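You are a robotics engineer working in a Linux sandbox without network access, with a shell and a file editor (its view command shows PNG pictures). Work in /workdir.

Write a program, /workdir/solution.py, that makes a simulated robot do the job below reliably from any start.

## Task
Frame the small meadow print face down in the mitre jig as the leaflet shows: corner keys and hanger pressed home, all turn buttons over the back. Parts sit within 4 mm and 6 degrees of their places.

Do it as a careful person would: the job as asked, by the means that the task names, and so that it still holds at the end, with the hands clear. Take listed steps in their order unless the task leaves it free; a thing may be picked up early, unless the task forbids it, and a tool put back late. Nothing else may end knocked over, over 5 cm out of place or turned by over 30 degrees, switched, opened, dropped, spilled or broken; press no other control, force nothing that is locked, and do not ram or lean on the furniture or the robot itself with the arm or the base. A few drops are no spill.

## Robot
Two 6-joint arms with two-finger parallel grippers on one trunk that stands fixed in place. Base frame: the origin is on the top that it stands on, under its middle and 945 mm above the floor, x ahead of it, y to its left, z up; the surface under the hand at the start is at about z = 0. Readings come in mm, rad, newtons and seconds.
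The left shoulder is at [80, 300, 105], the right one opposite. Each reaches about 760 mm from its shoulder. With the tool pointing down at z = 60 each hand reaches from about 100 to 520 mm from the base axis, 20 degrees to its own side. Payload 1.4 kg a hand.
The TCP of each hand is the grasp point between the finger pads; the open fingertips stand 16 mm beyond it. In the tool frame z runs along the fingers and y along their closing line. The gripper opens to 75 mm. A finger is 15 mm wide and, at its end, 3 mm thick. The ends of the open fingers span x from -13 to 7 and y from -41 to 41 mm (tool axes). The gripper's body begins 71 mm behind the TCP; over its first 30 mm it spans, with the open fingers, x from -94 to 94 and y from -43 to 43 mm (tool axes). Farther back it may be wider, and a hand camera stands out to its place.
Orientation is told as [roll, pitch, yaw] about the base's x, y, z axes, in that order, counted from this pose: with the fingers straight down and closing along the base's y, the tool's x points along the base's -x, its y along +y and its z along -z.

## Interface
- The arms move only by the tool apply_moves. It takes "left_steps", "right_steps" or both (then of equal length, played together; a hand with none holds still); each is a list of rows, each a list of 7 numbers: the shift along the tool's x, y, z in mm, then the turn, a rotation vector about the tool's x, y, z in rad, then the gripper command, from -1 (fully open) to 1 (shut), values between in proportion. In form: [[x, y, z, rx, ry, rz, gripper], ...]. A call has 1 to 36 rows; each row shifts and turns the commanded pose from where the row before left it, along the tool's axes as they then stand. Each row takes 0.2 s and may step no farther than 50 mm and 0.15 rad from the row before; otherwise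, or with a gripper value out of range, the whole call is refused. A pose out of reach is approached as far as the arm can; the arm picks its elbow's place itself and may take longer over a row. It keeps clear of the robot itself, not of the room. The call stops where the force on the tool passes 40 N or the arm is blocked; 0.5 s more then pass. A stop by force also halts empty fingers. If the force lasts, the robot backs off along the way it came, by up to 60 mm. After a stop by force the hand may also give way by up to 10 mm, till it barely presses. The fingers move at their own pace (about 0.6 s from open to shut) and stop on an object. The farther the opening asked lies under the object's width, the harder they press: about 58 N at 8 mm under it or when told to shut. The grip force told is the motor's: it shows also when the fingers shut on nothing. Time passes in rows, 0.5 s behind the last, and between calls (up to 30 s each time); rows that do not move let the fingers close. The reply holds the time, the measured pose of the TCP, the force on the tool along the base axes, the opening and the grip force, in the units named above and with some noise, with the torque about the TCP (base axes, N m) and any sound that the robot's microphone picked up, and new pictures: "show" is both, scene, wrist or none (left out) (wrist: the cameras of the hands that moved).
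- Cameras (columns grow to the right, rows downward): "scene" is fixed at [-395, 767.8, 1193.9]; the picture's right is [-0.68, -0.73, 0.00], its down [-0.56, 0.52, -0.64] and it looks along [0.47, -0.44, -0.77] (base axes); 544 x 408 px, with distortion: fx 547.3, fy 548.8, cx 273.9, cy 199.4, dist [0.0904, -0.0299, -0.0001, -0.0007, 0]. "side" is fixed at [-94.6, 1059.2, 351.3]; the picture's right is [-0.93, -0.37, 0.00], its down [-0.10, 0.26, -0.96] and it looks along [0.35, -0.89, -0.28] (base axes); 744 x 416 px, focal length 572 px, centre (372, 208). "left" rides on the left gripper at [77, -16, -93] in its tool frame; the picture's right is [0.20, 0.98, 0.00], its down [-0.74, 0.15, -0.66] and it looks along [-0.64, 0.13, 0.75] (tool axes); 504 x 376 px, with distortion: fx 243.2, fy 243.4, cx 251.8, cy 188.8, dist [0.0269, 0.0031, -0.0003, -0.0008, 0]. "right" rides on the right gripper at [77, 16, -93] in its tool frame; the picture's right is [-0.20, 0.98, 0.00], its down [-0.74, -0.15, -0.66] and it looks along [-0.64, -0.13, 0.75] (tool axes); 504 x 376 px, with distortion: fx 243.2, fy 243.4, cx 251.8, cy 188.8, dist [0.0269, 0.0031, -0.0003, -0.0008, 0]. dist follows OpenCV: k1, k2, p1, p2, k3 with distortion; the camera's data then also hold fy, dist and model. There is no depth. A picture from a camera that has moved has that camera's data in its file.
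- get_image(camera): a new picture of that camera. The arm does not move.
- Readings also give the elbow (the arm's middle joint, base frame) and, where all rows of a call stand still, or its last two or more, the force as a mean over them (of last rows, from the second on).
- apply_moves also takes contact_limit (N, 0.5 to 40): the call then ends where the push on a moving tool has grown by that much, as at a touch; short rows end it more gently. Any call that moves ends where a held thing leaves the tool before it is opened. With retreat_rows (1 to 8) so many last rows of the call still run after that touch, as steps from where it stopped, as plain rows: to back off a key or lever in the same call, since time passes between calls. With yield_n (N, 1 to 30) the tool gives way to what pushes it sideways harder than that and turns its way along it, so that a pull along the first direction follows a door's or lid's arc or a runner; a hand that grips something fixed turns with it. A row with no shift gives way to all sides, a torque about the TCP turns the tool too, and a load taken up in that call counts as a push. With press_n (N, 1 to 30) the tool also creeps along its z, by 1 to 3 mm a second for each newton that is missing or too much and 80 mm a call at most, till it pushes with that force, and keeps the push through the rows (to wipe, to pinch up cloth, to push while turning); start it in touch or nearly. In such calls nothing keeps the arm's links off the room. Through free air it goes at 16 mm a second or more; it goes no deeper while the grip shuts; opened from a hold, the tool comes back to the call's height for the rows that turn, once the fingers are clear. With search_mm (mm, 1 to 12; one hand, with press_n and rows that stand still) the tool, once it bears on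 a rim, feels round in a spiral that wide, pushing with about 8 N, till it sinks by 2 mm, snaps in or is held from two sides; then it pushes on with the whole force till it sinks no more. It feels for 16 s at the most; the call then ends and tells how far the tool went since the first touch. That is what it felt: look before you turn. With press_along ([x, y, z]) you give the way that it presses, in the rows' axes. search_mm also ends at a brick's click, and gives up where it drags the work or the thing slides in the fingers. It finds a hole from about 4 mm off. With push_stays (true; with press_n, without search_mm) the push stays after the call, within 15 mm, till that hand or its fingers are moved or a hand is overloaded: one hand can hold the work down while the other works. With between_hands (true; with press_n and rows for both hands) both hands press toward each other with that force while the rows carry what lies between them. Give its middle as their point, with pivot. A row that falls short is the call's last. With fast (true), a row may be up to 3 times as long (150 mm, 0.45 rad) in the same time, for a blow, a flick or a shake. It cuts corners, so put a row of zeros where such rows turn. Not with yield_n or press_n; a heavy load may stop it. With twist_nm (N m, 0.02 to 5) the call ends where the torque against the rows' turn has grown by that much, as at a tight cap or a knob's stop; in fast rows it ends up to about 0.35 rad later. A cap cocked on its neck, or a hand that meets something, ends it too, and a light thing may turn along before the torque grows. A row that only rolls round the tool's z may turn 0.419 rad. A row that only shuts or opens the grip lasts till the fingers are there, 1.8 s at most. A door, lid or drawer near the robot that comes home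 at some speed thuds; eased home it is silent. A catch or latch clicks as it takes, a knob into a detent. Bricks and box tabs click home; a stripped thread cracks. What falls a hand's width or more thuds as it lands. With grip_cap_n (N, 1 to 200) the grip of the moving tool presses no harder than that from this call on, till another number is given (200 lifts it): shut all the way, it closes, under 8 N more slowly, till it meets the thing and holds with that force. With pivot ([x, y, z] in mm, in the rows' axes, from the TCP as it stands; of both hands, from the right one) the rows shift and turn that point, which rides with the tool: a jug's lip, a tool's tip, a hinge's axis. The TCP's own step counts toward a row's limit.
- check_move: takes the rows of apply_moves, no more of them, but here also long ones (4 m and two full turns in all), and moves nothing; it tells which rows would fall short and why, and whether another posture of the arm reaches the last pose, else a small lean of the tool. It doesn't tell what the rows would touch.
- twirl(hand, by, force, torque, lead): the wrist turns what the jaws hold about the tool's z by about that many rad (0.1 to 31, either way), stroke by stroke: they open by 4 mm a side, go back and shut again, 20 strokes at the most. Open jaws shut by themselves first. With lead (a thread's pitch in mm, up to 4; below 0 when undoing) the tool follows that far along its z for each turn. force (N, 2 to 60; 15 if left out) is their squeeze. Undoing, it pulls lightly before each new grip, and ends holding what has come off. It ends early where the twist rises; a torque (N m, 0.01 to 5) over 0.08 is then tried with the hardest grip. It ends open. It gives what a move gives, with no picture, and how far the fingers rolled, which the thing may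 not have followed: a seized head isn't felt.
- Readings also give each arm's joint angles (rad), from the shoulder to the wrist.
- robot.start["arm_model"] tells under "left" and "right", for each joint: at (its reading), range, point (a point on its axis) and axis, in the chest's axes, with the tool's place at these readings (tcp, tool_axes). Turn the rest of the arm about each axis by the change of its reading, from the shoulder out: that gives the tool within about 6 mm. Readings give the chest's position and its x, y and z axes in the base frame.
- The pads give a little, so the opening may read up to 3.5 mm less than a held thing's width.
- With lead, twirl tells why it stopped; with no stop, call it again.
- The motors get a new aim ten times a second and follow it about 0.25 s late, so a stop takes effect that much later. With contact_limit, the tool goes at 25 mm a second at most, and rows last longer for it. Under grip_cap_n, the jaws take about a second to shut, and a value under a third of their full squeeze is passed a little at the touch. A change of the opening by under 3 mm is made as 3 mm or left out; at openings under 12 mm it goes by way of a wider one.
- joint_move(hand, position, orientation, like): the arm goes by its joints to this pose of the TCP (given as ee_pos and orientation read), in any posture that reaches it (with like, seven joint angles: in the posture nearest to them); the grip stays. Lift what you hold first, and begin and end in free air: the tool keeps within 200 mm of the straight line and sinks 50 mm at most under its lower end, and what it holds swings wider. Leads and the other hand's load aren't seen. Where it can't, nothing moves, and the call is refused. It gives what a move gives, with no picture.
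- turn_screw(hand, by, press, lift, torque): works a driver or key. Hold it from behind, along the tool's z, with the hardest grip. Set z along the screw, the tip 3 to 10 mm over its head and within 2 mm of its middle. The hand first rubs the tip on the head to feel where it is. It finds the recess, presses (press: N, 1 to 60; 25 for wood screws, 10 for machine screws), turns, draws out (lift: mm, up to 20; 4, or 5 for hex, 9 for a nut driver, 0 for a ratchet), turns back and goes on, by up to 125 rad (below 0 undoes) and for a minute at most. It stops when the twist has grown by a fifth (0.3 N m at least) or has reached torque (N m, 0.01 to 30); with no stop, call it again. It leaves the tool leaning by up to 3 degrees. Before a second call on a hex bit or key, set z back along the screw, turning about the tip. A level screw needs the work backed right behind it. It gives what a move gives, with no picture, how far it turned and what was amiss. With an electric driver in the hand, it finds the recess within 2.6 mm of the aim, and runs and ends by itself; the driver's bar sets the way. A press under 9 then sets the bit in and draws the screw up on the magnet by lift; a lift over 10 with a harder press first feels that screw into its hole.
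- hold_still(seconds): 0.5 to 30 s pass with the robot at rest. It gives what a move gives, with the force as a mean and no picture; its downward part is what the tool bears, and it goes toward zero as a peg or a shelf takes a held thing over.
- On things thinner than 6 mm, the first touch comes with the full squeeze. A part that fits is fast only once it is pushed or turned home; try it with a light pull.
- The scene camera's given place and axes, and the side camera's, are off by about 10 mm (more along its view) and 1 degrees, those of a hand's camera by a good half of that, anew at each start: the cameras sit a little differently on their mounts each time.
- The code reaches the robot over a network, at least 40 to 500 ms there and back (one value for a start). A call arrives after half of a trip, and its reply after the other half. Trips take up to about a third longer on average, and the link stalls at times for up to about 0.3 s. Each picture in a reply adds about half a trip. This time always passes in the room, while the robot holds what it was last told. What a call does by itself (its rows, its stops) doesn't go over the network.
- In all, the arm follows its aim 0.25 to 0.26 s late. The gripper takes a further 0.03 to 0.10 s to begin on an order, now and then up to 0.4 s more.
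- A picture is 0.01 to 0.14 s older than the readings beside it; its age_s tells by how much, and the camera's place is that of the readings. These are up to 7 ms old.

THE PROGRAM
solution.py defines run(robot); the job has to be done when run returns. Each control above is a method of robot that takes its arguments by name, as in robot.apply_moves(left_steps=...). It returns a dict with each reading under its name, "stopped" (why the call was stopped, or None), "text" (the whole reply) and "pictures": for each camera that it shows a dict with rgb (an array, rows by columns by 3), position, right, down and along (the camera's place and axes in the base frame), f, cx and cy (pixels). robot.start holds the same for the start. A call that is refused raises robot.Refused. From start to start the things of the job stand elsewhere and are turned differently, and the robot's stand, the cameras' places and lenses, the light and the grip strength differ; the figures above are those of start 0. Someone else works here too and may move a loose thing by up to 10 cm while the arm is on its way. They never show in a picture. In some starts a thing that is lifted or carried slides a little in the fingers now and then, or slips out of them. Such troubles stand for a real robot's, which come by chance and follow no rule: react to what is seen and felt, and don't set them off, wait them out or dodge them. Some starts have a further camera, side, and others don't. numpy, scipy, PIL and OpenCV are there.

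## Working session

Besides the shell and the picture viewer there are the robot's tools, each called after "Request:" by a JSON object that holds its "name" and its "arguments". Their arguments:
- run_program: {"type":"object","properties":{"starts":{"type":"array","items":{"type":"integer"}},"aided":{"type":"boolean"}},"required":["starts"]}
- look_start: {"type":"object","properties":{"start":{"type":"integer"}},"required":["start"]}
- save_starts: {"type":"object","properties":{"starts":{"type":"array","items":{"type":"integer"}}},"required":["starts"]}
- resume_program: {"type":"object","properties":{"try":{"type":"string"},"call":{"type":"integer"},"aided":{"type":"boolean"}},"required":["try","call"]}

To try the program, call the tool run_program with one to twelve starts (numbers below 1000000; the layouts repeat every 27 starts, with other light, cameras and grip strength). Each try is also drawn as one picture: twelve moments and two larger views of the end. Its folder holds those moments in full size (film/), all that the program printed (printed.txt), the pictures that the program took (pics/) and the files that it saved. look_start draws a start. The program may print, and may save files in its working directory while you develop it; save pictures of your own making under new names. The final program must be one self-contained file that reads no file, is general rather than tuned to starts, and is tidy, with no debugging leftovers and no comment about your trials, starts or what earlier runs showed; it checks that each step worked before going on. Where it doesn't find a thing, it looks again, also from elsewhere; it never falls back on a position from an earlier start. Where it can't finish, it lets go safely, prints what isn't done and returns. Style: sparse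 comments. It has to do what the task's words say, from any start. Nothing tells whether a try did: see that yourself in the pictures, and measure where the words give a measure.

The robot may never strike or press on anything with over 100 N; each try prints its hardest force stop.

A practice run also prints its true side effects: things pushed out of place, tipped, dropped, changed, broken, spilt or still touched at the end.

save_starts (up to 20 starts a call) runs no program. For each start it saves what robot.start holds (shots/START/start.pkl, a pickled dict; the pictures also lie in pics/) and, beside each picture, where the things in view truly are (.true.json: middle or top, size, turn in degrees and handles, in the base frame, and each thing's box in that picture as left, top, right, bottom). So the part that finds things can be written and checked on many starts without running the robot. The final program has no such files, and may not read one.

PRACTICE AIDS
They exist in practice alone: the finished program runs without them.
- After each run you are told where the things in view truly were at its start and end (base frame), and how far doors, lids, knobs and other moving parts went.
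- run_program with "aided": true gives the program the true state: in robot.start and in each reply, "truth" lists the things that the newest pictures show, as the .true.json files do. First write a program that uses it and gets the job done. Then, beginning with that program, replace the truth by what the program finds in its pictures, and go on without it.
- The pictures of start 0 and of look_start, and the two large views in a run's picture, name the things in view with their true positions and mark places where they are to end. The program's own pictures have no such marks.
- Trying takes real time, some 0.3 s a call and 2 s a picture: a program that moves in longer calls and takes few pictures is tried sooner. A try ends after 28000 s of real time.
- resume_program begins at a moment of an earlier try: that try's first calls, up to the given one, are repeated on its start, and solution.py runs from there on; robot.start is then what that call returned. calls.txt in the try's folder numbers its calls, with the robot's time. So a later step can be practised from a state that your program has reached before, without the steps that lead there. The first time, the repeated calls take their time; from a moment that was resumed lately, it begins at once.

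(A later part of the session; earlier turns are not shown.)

Request:
{"name": "run_program", "arguments": {"starts": [125,126,127,128,129,131,132,133], "aided": true}}

```text
start 125: the program ran to its end; ended at 1028 s after 498 calls; force stops 0; side effects: none; picture: runs/049_start125/film.png
truly, at the start (base frame, mm): long walnut moulding middle [277.0, 144.0, 11.0], turned 16.0 degrees; short walnut moulding middle [446.0, 309.0, 11.0], turned -5.0 degrees; long walnut moulding middle [345.0, 402.0, 11.0], turned 167.0 degrees; short walnut moulding middle [414.0, 230.0, 11.0], turned -1.0 degrees; acrylic glazing middle [415.0, -384.0, 70.0], turned -5.0 degrees; window mount middle [408.0, -456.0, 70.0], turned -5.0 degrees; small meadow print middle [418.0, -347.0, 70.0], turned -5.0 degrees; foam filler sheet middle [411.0, -421.0, 70.0], turned -5.0 degrees; hardboard back middle [404.0, -495.0, 70.0], turned -5.0 degrees; dovetail key middle [138.0, -505.0, 8.0], turned -99.0 degrees; dovetail key middle [238.0, -240.0, 8.0], turned 135.0 degrees; dovetail key middle [461.0, -582.0, 8.0], turned 123.0 degrees; dovetail key middle [159.0, -399.0, 8.0], turned 40.0 degrees; press-on hanger middle [360.0, -256.0, 5.0], turned -140.0 degrees; third turn button middle [456.0, 310.0, 26.0], turned to 0.0 degrees (shut 0.0, open 110.0); sixth turn button middle [424.0, 231.0, 26.0], turned to 0.0 degrees (shut 0.0, open 110.0)
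truly, at the end (base frame, mm): long walnut moulding middle [374.0, -86.0, 23.0], turned 90.0 degrees; short walnut moulding middle [300.0, -185.0, 23.0], turned 0.0 degrees; long walnut moulding middle [226.0, -86.0, 23.0], turned -90.0 degrees; short walnut moulding middle [300.0, 15.0, 23.0], turned -180.0 degrees; acrylic glazing middle [415.0, -384.0, 70.0], turned -5.0 degrees; window mount middle [408.0, -456.0, 70.0], turned -5.0 degrees; small meadow print middle [418.0, -347.0, 70.0], turned -5.0 degrees; foam filler sheet middle [411.0, -421.0, 70.0], turned -5.0 degrees; hardboard back middle [404.0, -495.0, 70.0], turned -5.0 degrees; dovetail key middle [138.0, -505.0, 8.0], turned -99.0 degrees; dovetail key middle [238.0, -240.0, 8.0], turned 135.0 degrees; dovetail key middle [461.0, -582.0, 8.0], turned 123.0 degrees; dovetail key middle [159.0, -399.0, 8.0], turned 40.0 degrees; press-on hanger middle [360.0, -256.0, 5.0], turned -140.0 degrees; sixth turn button middle [290.0, 12.0, 38.0], turned to 0.8 degrees (shut 0.0, open 110.0); second turn button middle [372.0, -36.0, 38.0], turned to 0.0 degrees (shut 0.0, open 110.0)
truly, parts that move: third turn button turns from 0 (shut) to 110 (open) degrees: 0 at the start, 0 to 0 on the way, 0 at the end; sixth turn button turns from 0 (shut) to 110 (open) degrees: 0 at the start, 0 to 0.8 on the way, 0.8 at the end; fifth turn button turns from 0 (shut) to 110 (open) degrees: 0 at the start, 0 to 0 on the way, 0 at the end; fourth turn button turns from 0 (shut) to 110 (open) degrees: 0 at the start, 0 to 0 on the way, 0 at the end; first turn button turns from 0 (shut) to 110 (open) degrees: 0 at the start, 0 to 0 on the way, 0 at the end; second turn button turns from 0 (shut) to 110 (open) degrees: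 0 at the start, 0 to 0 on the way, 0 at the end
laid

start 126: the program ran to its end; ended at 577 s after 311 calls; force stops 0; side effects: none; picture: runs/049_start126/film.png
truly, at the start (base frame, mm): long walnut moulding middle [461.0, 675.0, 11.0], turned 7.0 degrees; short walnut moulding middle [377.0, 520.0, 11.0], turned -18.0 degrees; long walnut moulding middle [395.0, 602.0, 11.0], turned 2.0 degrees; short walnut moulding middle [283.0, 409.0, 11.0], turned -4.0 degrees; acrylic glazing middle [403.0, -201.0, 70.0], turned 1.0 degrees; window mount middle [404.0, -272.0, 70.0], turned 1.0 degrees; small meadow print middle [403.0, -165.0, 70.0], turned 1.0 degrees; foam filler sheet middle [404.0, -239.0, 70.0], turned 1.0 degrees; hardboard back middle [405.0, -315.0, 69.0], turned 1.0 degrees; dovetail key middle [190.0, -96.0, 8.0], turned -145.0 degrees; dovetail key middle [276.0, -280.0, 8.0], turned -48.0 degrees; dovetail key middle [352.0, -386.0, 8.0], turned -73.0 degrees; dovetail key middle [256.0, -69.0, 8.0], turned 139.0 degrees; press-on hanger middle [463.0, -381.0, 5.0], turned -100.0 degrees; slotted sheet holder middle [404.0, -239.0, 13.0], turned -89.0 degrees; sixth turn button middle [293.0, 411.0, 26.0], turned to 0.0 degrees (shut 0.0, open 110.0)
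truly, at the end (base frame, mm): long walnut moulding middle [226.0, 114.0, 23.0], turned -90.0 degrees; short walnut moulding middle [300.0, 15.0, 23.0], turned 0.0 degrees; long walnut moulding middle [374.0, 114.0, 23.0], turned 90.0 degrees; short walnut moulding middle [299.0, 214.0, 23.0], turned 180.0 degrees; acrylic glazing middle [403.0, -201.0, 70.0], turned 1.0 degrees; window mount middle [404.0, -272.0, 70.0], turned 1.0 degrees; small meadow print middle [403.0, -165.0, 70.0], turned 1.0 degrees; foam filler sheet middle [404.0, -239.0, 70.0], turned 1.0 degrees; hardboard back middle [405.0, -314.0, 69.0], turned 1.0 degrees; dovetail key middle [190.0, -96.0, 8.0], turned -145.0 degrees; dovetail key middle [276.0, -280.0, 8.0], turned -48.0 degrees; dovetail key middle [352.0, -386.0, 8.0], turned -73.0 degrees; dovetail key middle [256.0, -69.0, 8.0], turned 139.0 degrees; press-on hanger middle [463.0, -381.0, 5.0], turned -100.0 degrees; sixth turn button middle [289.0, 212.0, 38.0], turned to 0.1 degrees (shut 0.0, open 110.0); fifth turn button middle [372.0, 164.0, 38.0], turned to 0.4 degrees (shut 0.0, open 110.0)
truly, parts that move: sixth turn button turns from 0 (shut) to 110 (open) degrees: 0 at the start, 0 to 0.1 on the way, 0.1 at the end; third turn button turns from 0 (shut) to 110 (open) degrees: 0 at the start, 0 to 0 on the way, 0 at the end; fourth turn button turns from 0 (shut) to 110 (open) degrees: 0 at the start, 0 to 0.7 on the way, 0.7 at the end; fifth turn button turns from 0 (shut) to 110 (open) degrees: 0 at the start, 0 to 0.4 on the way, 0.4 at the end; first turn button turns from 0 (shut) to 110 (open) degrees: 0 at the start, 0 to 0.6 on the way, 0.6 at the end; second turn button turns from 0 (shut) to 110 (open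) degrees: 0 at the start, 0 to 0.3 on the way, 0.3 at the end
laid

start 127: the program ran to its end; ended at 1080 s after 474 calls; force stops 0; side effects: none; picture: runs/049_start127/film.png
truly, at the start (base frame, mm): long walnut moulding middle [274.0, 126.0, 11.0], turned -17.0 degrees; short walnut moulding middle [240.0, 286.0, 11.0], turned -1.0 degrees; long walnut moulding middle [308.0, 374.0, 11.0], turned 1.0 degrees; short walnut moulding middle [490.0, 252.0, 11.0], turned -165.0 degrees; acrylic glazing middle [418.0, -399.0, 70.0], turned 12.0 degrees; window mount middle [433.0, -470.0, 70.0], turned 12.0 degrees; small meadow print middle [411.0, -364.0, 70.0], turned 12.0 degrees; foam filler sheet middle [426.0, -436.0, 70.0], turned 12.0 degrees; hardboard back middle [442.0, -508.0, 70.0], turned 12.0 degrees; dovetail key middle [229.0, -345.0, 8.0], turned 21.0 degrees; dovetail key middle [176.0, -461.0, 8.0], turned -96.0 degrees; dovetail key middle [316.0, -515.0, 8.0], turned -2.0 degrees; dovetail key middle [149.0, -122.0, 8.0], turned -5.0 degrees; press-on hanger middle [196.0, -503.0, 5.0], turned -79.0 degrees; fifth turn button middle [357.0, 377.0, 26.0], turned to 0.0 degrees (shut 0.0, open 110.0); sixth turn button middle [480.0, 248.0, 26.0], turned to 0.0 degrees (shut 0.0, open 110.0)
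truly, at the end (base frame, mm): long walnut moulding middle [226.0, -85.0, 23.0], turned -90.0 degrees; short walnut moulding middle [299.0, -185.0, 23.0], turned 0.0 degrees; long walnut moulding middle [374.0, -86.0, 23.0], turned 90.0 degrees; short walnut moulding middle [300.0, 14.0, 23.0], turned 180.0 degrees; acrylic glazing middle [418.0, -399.0, 70.0], turned 12.0 degrees; window mount middle [433.0, -470.0, 70.0], turned 12.0 degrees; small meadow print middle [411.0, -364.0, 70.0], turned 12.0 degrees; foam filler sheet middle [426.0, -436.0, 70.0], turned 12.0 degrees; hardboard back middle [442.0, -508.0, 70.0], turned 12.0 degrees; dovetail key middle [229.0, -345.0, 8.0], turned 21.0 degrees; dovetail key middle [176.0, -461.0, 8.0], turned -96.0 degrees; dovetail key middle [316.0, -515.0, 8.0], turned -2.0 degrees; dovetail key middle [149.0, -122.0, 8.0], turned -5.0 degrees; press-on hanger middle [196.0, -503.0, 5.0], turned -79.0 degrees; sixth turn button middle [290.0, 12.0, 38.0], turned to 0.0 degrees (shut 0.0, open 110.0); fifth turn button middle [372.0, -36.0, 38.0], turned to 0.6 degrees (shut 0.0, open 110.0)
truly, parts that move: fifth turn button turns from 0 (shut) to 110 (open) degrees: 0 at the start, 0 to 0.6 on the way, 0.6 at the end; sixth turn button turns from 0 (shut) to 110 (open) degrees: 0 at the start, 0 to 0 on the way, 0 at the end; fourth turn button turns from 0 (shut) to 110 (open) degrees: 0 at the start, 0 to 0.8 on the way, 0 at the end; third turn button turns from 0 (shut) to 110 (open) degrees: 0 at the start, 0 to 0.1 on the way, 0.1 at the end; first turn button turns from 0 (shut) to 110 (open) degrees: 0 at the start, 0 to 0 on the way, 0 at the end; second turn button turns from 0 (shut) to 110 (open)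 degrees: 0 at the start, 0 to 0 on the way, 0 at the end
laid

start 128: the simulator could not run this start; take another

start 129: the program ran to its end; ended at 660 s after 317 calls; force stops 0; side effects: none; picture: runs/049_start129/film.png
truly, at the start (base frame, mm): long walnut moulding middle [205.0, 153.0, 11.0], turned -179.0 degrees; short walnut moulding middle [316.0, 332.0, 11.0], turned -13.0 degrees; long walnut moulding middle [388.0, 459.0, 11.0], turned 177.0 degrees; short walnut moulding middle [468.0, 185.0, 11.0], turned -2.0 degrees; acrylic glazing middle [485.0, -386.0, 70.0], turned -3.0 degrees; window mount middle [481.0, -458.0, 70.0], turned -3.0 degrees; small meadow print middle [488.0, -351.0, 70.0], turned -3.0 degrees; foam filler sheet middle [483.0, -423.0, 70.0], turned -3.0 degrees; hardboard back middle [479.0, -497.0, 70.0], turned -3.0 degrees; dovetail key middle [374.0, -243.0, 8.0], turned 56.0 degrees; dovetail key middle [255.0, -361.0, 8.0], turned -75.0 degrees; dovetail key middle [240.0, -514.0, 8.0], turned 109.0 degrees; dovetail key middle [270.0, -458.0, 8.0], turned -47.0 degrees; press-on hanger middle [147.0, -269.0, 5.0], turned -175.0 degrees; third turn button middle [326.0, 331.0, 26.0], turned to 0.0 degrees (shut 0.0, open 110.0); sixth turn button middle [478.0, 187.0, 26.0], turned to 0.0 degrees (shut 0.0, open 110.0)
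truly, at the end (base frame, mm): long walnut moulding middle [226.0, -85.0, 23.0], turned -90.0 degrees; short walnut moulding middle [300.0, -185.0, 23.0], turned 0.0 degrees; long walnut moulding middle [374.0, -85.0, 23.0], turned 90.0 degrees; short walnut moulding middle [299.0, 14.0, 23.0], turned 180.0 degrees; acrylic glazing middle [485.0, -386.0, 70.0], turned -3.0 degrees; window mount middle [481.0, -458.0, 70.0], turned -3.0 degrees; small meadow print middle [488.0, -351.0, 70.0], turned -3.0 degrees; foam filler sheet middle [483.0, -423.0, 70.0], turned -3.0 degrees; hardboard back middle [479.0, -497.0, 70.0], turned -3.0 degrees; dovetail key middle [374.0, -243.0, 8.0], turned 56.0 degrees; dovetail key middle [255.0, -361.0, 8.0], turned -75.0 degrees; dovetail key middle [240.0, -514.0, 8.0], turned 109.0 degrees; dovetail key middle [270.0, -458.0, 8.0], turned -47.0 degrees; press-on hanger middle [147.0, -269.0, 5.0], turned -175.0 degrees; sixth turn button middle [289.0, 12.0, 38.0], turned to 0.7 degrees (shut 0.0, open 110.0); fifth turn button middle [372.0, -36.0, 38.0], turned to 0.0 degrees (shut 0.0, open 110.0)
truly, parts that move: third turn button turns from 0 (shut) to 110 (open) degrees: 0 at the start, 0 to 0 on the way, 0 at the end; sixth turn button turns from 0 (shut) to 110 (open) degrees: 0 at the start, 0 to 0.7 on the way, 0.7 at the end; fifth turn button turns from 0 (shut) to 110 (open) degrees: 0 at the start, 0 to 0 on the way, 0 at the end; first turn button turns from 0 (shut) to 110 (open) degrees: 0 at the start, 0 to 0.1 on the way, 0.1 at the end; second turn button turns from 0 (shut) to 110 (open) degrees: 0 at the start, 0 to 0.2 on the way, 0.1 at the end; fourth turn button turns from 0 (shut) to 110 (open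) degrees: 0 at the start, 0 to 0 on the way, 0 at the end
laid

start 131: the program ran to its end; ended at 1829 s after 595 calls; force stops 0; side effects: none; picture: runs/049_start131/film.png
truly, at the start (base frame, mm): long walnut moulding middle [361.0, 375.0, 11.0], turned 3.0 degrees; short walnut moulding middle [281.0, 550.0, 11.0], turned -4.0 degrees; long walnut moulding middle [380.0, 619.0, 11.0], turned 0.0 degrees; short walnut moulding middle [286.0, 469.0, 11.0], turned -1.0 degrees; acrylic glazing middle [482.0, -181.0, 70.0], turned 1.0 degrees; window mount middle [484.0, -250.0, 70.0], turned 1.0 degrees; small meadow print middle [482.0, -145.0, 70.0], turned 1.0 degrees; foam filler sheet middle [483.0, -217.0, 70.0], turned 1.0 degrees; hardboard back middle [484.0, -291.0, 70.0], turned 1.0 degrees; dovetail key middle [299.0, -306.0, 8.0], turned 162.0 degrees; dovetail key middle [326.0, -140.0, 8.0], turned -113.0 degrees; dovetail key middle [414.0, -397.0, 8.0], turned 148.0 degrees; dovetail key middle [216.0, -91.0, 8.0], turned 157.0 degrees; press-on hanger middle [254.0, -363.0, 5.0], turned 165.0 degrees; second turn button middle [411.0, 380.0, 26.0], turned to 0.0 degrees (shut 0.0, open 110.0); first turn button middle [332.0, 376.0, 26.0], turned to 0.0 degrees (shut 0.0, open 110.0)
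truly, at the end (base frame, mm): long walnut moulding middle [300.0, 102.0, 28.0], turned -1.0 degrees; short walnut moulding middle [298.0, 144.0, 28.0], turned 2.0 degrees; long walnut moulding middle [380.0, 619.0, 11.0], turned 0.0 degrees; short walnut moulding middle [300.0, 15.0, 23.0], turned 0.0 degrees; acrylic glazing middle [482.0, -181.0, 70.0], turned 1.0 degrees; window mount middle [484.0, -250.0, 70.0], turned 1.0 degrees; small meadow print middle [482.0, -145.0, 70.0], turned 1.0 degrees; foam filler sheet middle [483.0, -217.0, 70.0], turned 1.0 degrees; hardboard back middle [484.0, -291.0, 70.0], turned 1.0 degrees; dovetail key middle [299.0, -306.0, 8.0], turned 162.0 degrees; dovetail key middle [326.0, -140.0, 8.0], turned -113.0 degrees; dovetail key middle [414.0, -397.0, 8.0], turned 148.0 degrees; dovetail key middle [216.0, -91.0, 8.0], turned 157.0 degrees; press-on hanger middle [254.0, -363.0, 5.0], turned 165.0 degrees; first turn button middle [270.0, 105.0, 43.0], turned to 0.0 degrees (shut 0.0, open 110.0); sixth turn button middle [310.0, 17.0, 38.0], turned to -0.0 degrees (shut 0.0, open 110.0)
truly, parts that move: second turn button turns from 0 (shut) to 110 (open) degrees: 0 at the start, 0 to 0 on the way, 0 at the end; first turn button turns from 0 (shut) to 110 (open) degrees: 0 at the start, 0 to 0 on the way, 0 at the end; sixth turn button turns from 0 (shut) to 110 (open) degrees: 0 at the start, 0 to 0 on the way, -0 at the end; third turn button turns from 0 (shut) to 110 (open) degrees: 0 at the start, 0 to 1 on the way, 1 at the end; fourth turn button turns from 0 (shut) to 110 (open) degrees: 0 at the start, 0 to 0 on the way, 0 at the end; fifth turn button turns from 0 (shut) to 110 (open) degrees: 0 at the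 start, 0 to 0 on the way, 0 at the end
<run_path>.Failed: a long could not be fitted

start 132: the program ran to its end; ended at 1243 s after 321 calls; force stops 0; side effects: none; picture: runs/049_start132/film.png
truly, at the start (base frame, mm): long walnut moulding middle [268.0, 130.0, 11.0], turned 160.0 degrees; short walnut moulding middle [342.0, 254.0, 11.0], turned -2.0 degrees; long walnut moulding middle [365.0, 361.0, 11.0], turned 0.0 degrees; short walnut moulding middle [437.0, 442.0, 11.0], turned 2.0 degrees; acrylic glazing middle [395.0, -449.0, 70.0], turned -17.0 degrees; window mount middle [374.0, -518.0, 70.0], turned -17.0 degrees; small meadow print middle [405.0, -414.0, 70.0], turned -17.0 degrees; foam filler sheet middle [384.0, -485.0, 70.0], turned -17.0 degrees; hardboard back middle [363.0, -556.0, 70.0], turned -17.0 degrees; dovetail key middle [218.0, -335.0, 8.0], turned 152.0 degrees; dovetail key middle [144.0, -484.0, 8.0], turned -156.0 degrees; dovetail key middle [253.0, -382.0, 8.0], turned 124.0 degrees; dovetail key middle [381.0, -248.0, 8.0], turned -78.0 degrees; press-on hanger middle [107.0, -151.0, 5.0], turned -43.0 degrees; third turn button middle [352.0, 256.0, 26.0], turned to 0.0 degrees (shut 0.0, open 110.0); fifth turn button middle [415.0, 363.0, 26.0], turned to 0.0 degrees (shut 0.0, open 110.0)
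truly, at the end (base frame, mm): long walnut moulding middle [268.0, 130.0, 11.0], turned 160.0 degrees; short walnut moulding middle [245.0, 21.0, 35.0], turned 49.0 degrees; long walnut moulding middle [365.0, 361.0, 11.0], turned 0.0 degrees; short walnut moulding middle [437.0, 442.0, 11.0], turned 2.0 degrees; acrylic glazing middle [395.0, -449.0, 70.0], turned -17.0 degrees; window mount middle [374.0, -518.0, 70.0], turned -17.0 degrees; small meadow print middle [405.0, -414.0, 70.0], turned -17.0 degrees; foam filler sheet middle [384.0, -485.0, 70.0], turned -17.0 degrees; hardboard back middle [363.0, -556.0, 70.0], turned -17.0 degrees; dovetail key middle [218.0, -335.0, 8.0], turned 152.0 degrees; dovetail key middle [144.0, -484.0, 8.0], turned -156.0 degrees; dovetail key middle [253.0, -382.0, 8.0], turned 124.0 degrees; dovetail key middle [381.0, -248.0, 8.0], turned -78.0 degrees; press-on hanger middle [107.0, -151.0, 5.0], turned -43.0 degrees; second turn button middle [220.0, 145.0, 26.0], turned to 0.0 degrees (shut 0.0, open 110.0); first turn button middle [294.0, 118.0, 26.0], turned to 0.0 degrees (shut 0.0, open 110.0)
truly, parts that move: third turn button turns from 0 (shut) to 110 (open) degrees: 0 at the start, 0 to 6.2 on the way, 6.2 at the end; fifth turn button turns from 0 (shut) to 110 (open) degrees: 0 at the start, 0 to 0 on the way, 0 at the end; fourth turn button turns from 0 (shut) to 110 (open) degrees: 0 at the start, 0 to 0 on the way, 0 at the end; second turn button turns from 0 (shut) to 110 (open) degrees: 0 at the start, 0 to 0 on the way, 0 at the end; first turn button turns from 0 (shut) to 110 (open) degrees: 0 at the start, 0 to 0 on the way, 0 at the end; sixth turn button turns from 0 (shut) to 110 (open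) degrees: 0 at the start, 0 to 0 on the way, 0 at the end
<run_path>.Failed: not found: short

start 133: the program ran to its end; ended at 876 s after 397 calls; force stops 0; side effects: none; picture: runs/049_start133/film.png
truly, at the start (base frame, mm): long walnut moulding middle [286.0, 215.0, 11.0], turned 10.0 degrees; short walnut moulding middle [279.0, 320.0, 11.0], turned -4.0 degrees; long walnut moulding middle [339.0, 390.0, 11.0], turned -8.0 degrees; short walnut moulding middle [201.0, 104.0, 11.0], turned -4.0 degrees; acrylic glazing middle [471.0, -420.0, 70.0], turned -21.0 degrees; window mount middle [445.0, -487.0, 70.0], turned -21.0 degrees; small meadow print middle [484.0, -387.0, 70.0], turned -21.0 degrees; foam filler sheet middle [458.0, -455.0, 70.0], turned -21.0 degrees; hardboard back middle [431.0, -524.0, 70.0], turned -21.0 degrees; dovetail key middle [269.0, -325.0, 8.0], turned -49.0 degrees; dovetail key middle [183.0, -339.0, 8.0], turned 164.0 degrees; dovetail key middle [254.0, -229.0, 8.0], turned -30.0 degrees; dovetail key middle [153.0, -224.0, 8.0], turned -49.0 degrees; press-on hanger middle [212.0, -565.0, 5.0], turned 165.0 degrees; fifth turn button middle [389.0, 385.0, 26.0], turned to 0.0 degrees (shut 0.0, open 110.0); second turn button middle [335.0, 226.0, 26.0], turned to 0.0 degrees (shut 0.0, open 110.0)
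truly, at the end (base frame, mm): long walnut moulding middle [374.0, -86.0, 23.0], turned 90.0 degrees; short walnut moulding middle [300.0, 14.0, 23.0], turned -180.0 degrees; long walnut moulding middle [226.0, -86.0, 23.0], turned -90.0 degrees; short walnut moulding middle [301.0, -185.0, 23.0], turned 0.0 degrees; acrylic glazing middle [471.0, -420.0, 70.0], turned -21.0 degrees; window mount middle [445.0, -487.0, 70.0], turned -21.0 degrees; small meadow print middle [484.0, -387.0, 70.0], turned -21.0 degrees; foam filler sheet middle [458.0, -455.0, 70.0], turned -21.0 degrees; hardboard back middle [431.0, -524.0, 70.0], turned -21.0 degrees; dovetail key middle [269.0, -325.0, 8.0], turned -49.0 degrees; dovetail key middle [183.0, -339.0, 8.0], turned 164.0 degrees; dovetail key middle [254.0, -229.0, 8.0], turned -30.0 degrees; dovetail key middle [153.0, -224.0, 8.0], turned -49.0 degrees; press-on hanger middle [212.0, -565.0, 5.0], turned 165.0 degrees; third turn button middle [290.0, 12.0, 38.0], turned to 0.5 degrees (shut 0.0, open 110.0); second turn button middle [372.0, -36.0, 38.0], turned to 0.0 degrees (shut 0.0, open 110.0)
truly, parts that move: fifth turn button turns from 0 (shut) to 110 (open) degrees: 0 at the start, 0 to 0 on the way, 0 at the end; second turn button turns from 0 (shut) to 110 (open) degrees: 0 at the start, 0 to 0 on the way, 0 at the end; fourth turn button turns from 0 (shut) to 110 (open) degrees: 0 at the start, 0 to 0 on the way, 0 at the end; third turn button turns from 0 (shut) to 110 (open) degrees: 0 at the start, 0 to 0.5 on the way, 0.5 at the end; sixth turn button turns from 0 (shut) to 110 (open) degrees: 0 at the start, 0 to 0.6 on the way, 0.6 at the end; first turn button turns from 0 (shut) to 110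 (open) degrees: 0 at the start, 0 to 0.2 on the way, 0.2 at the end
laid
```

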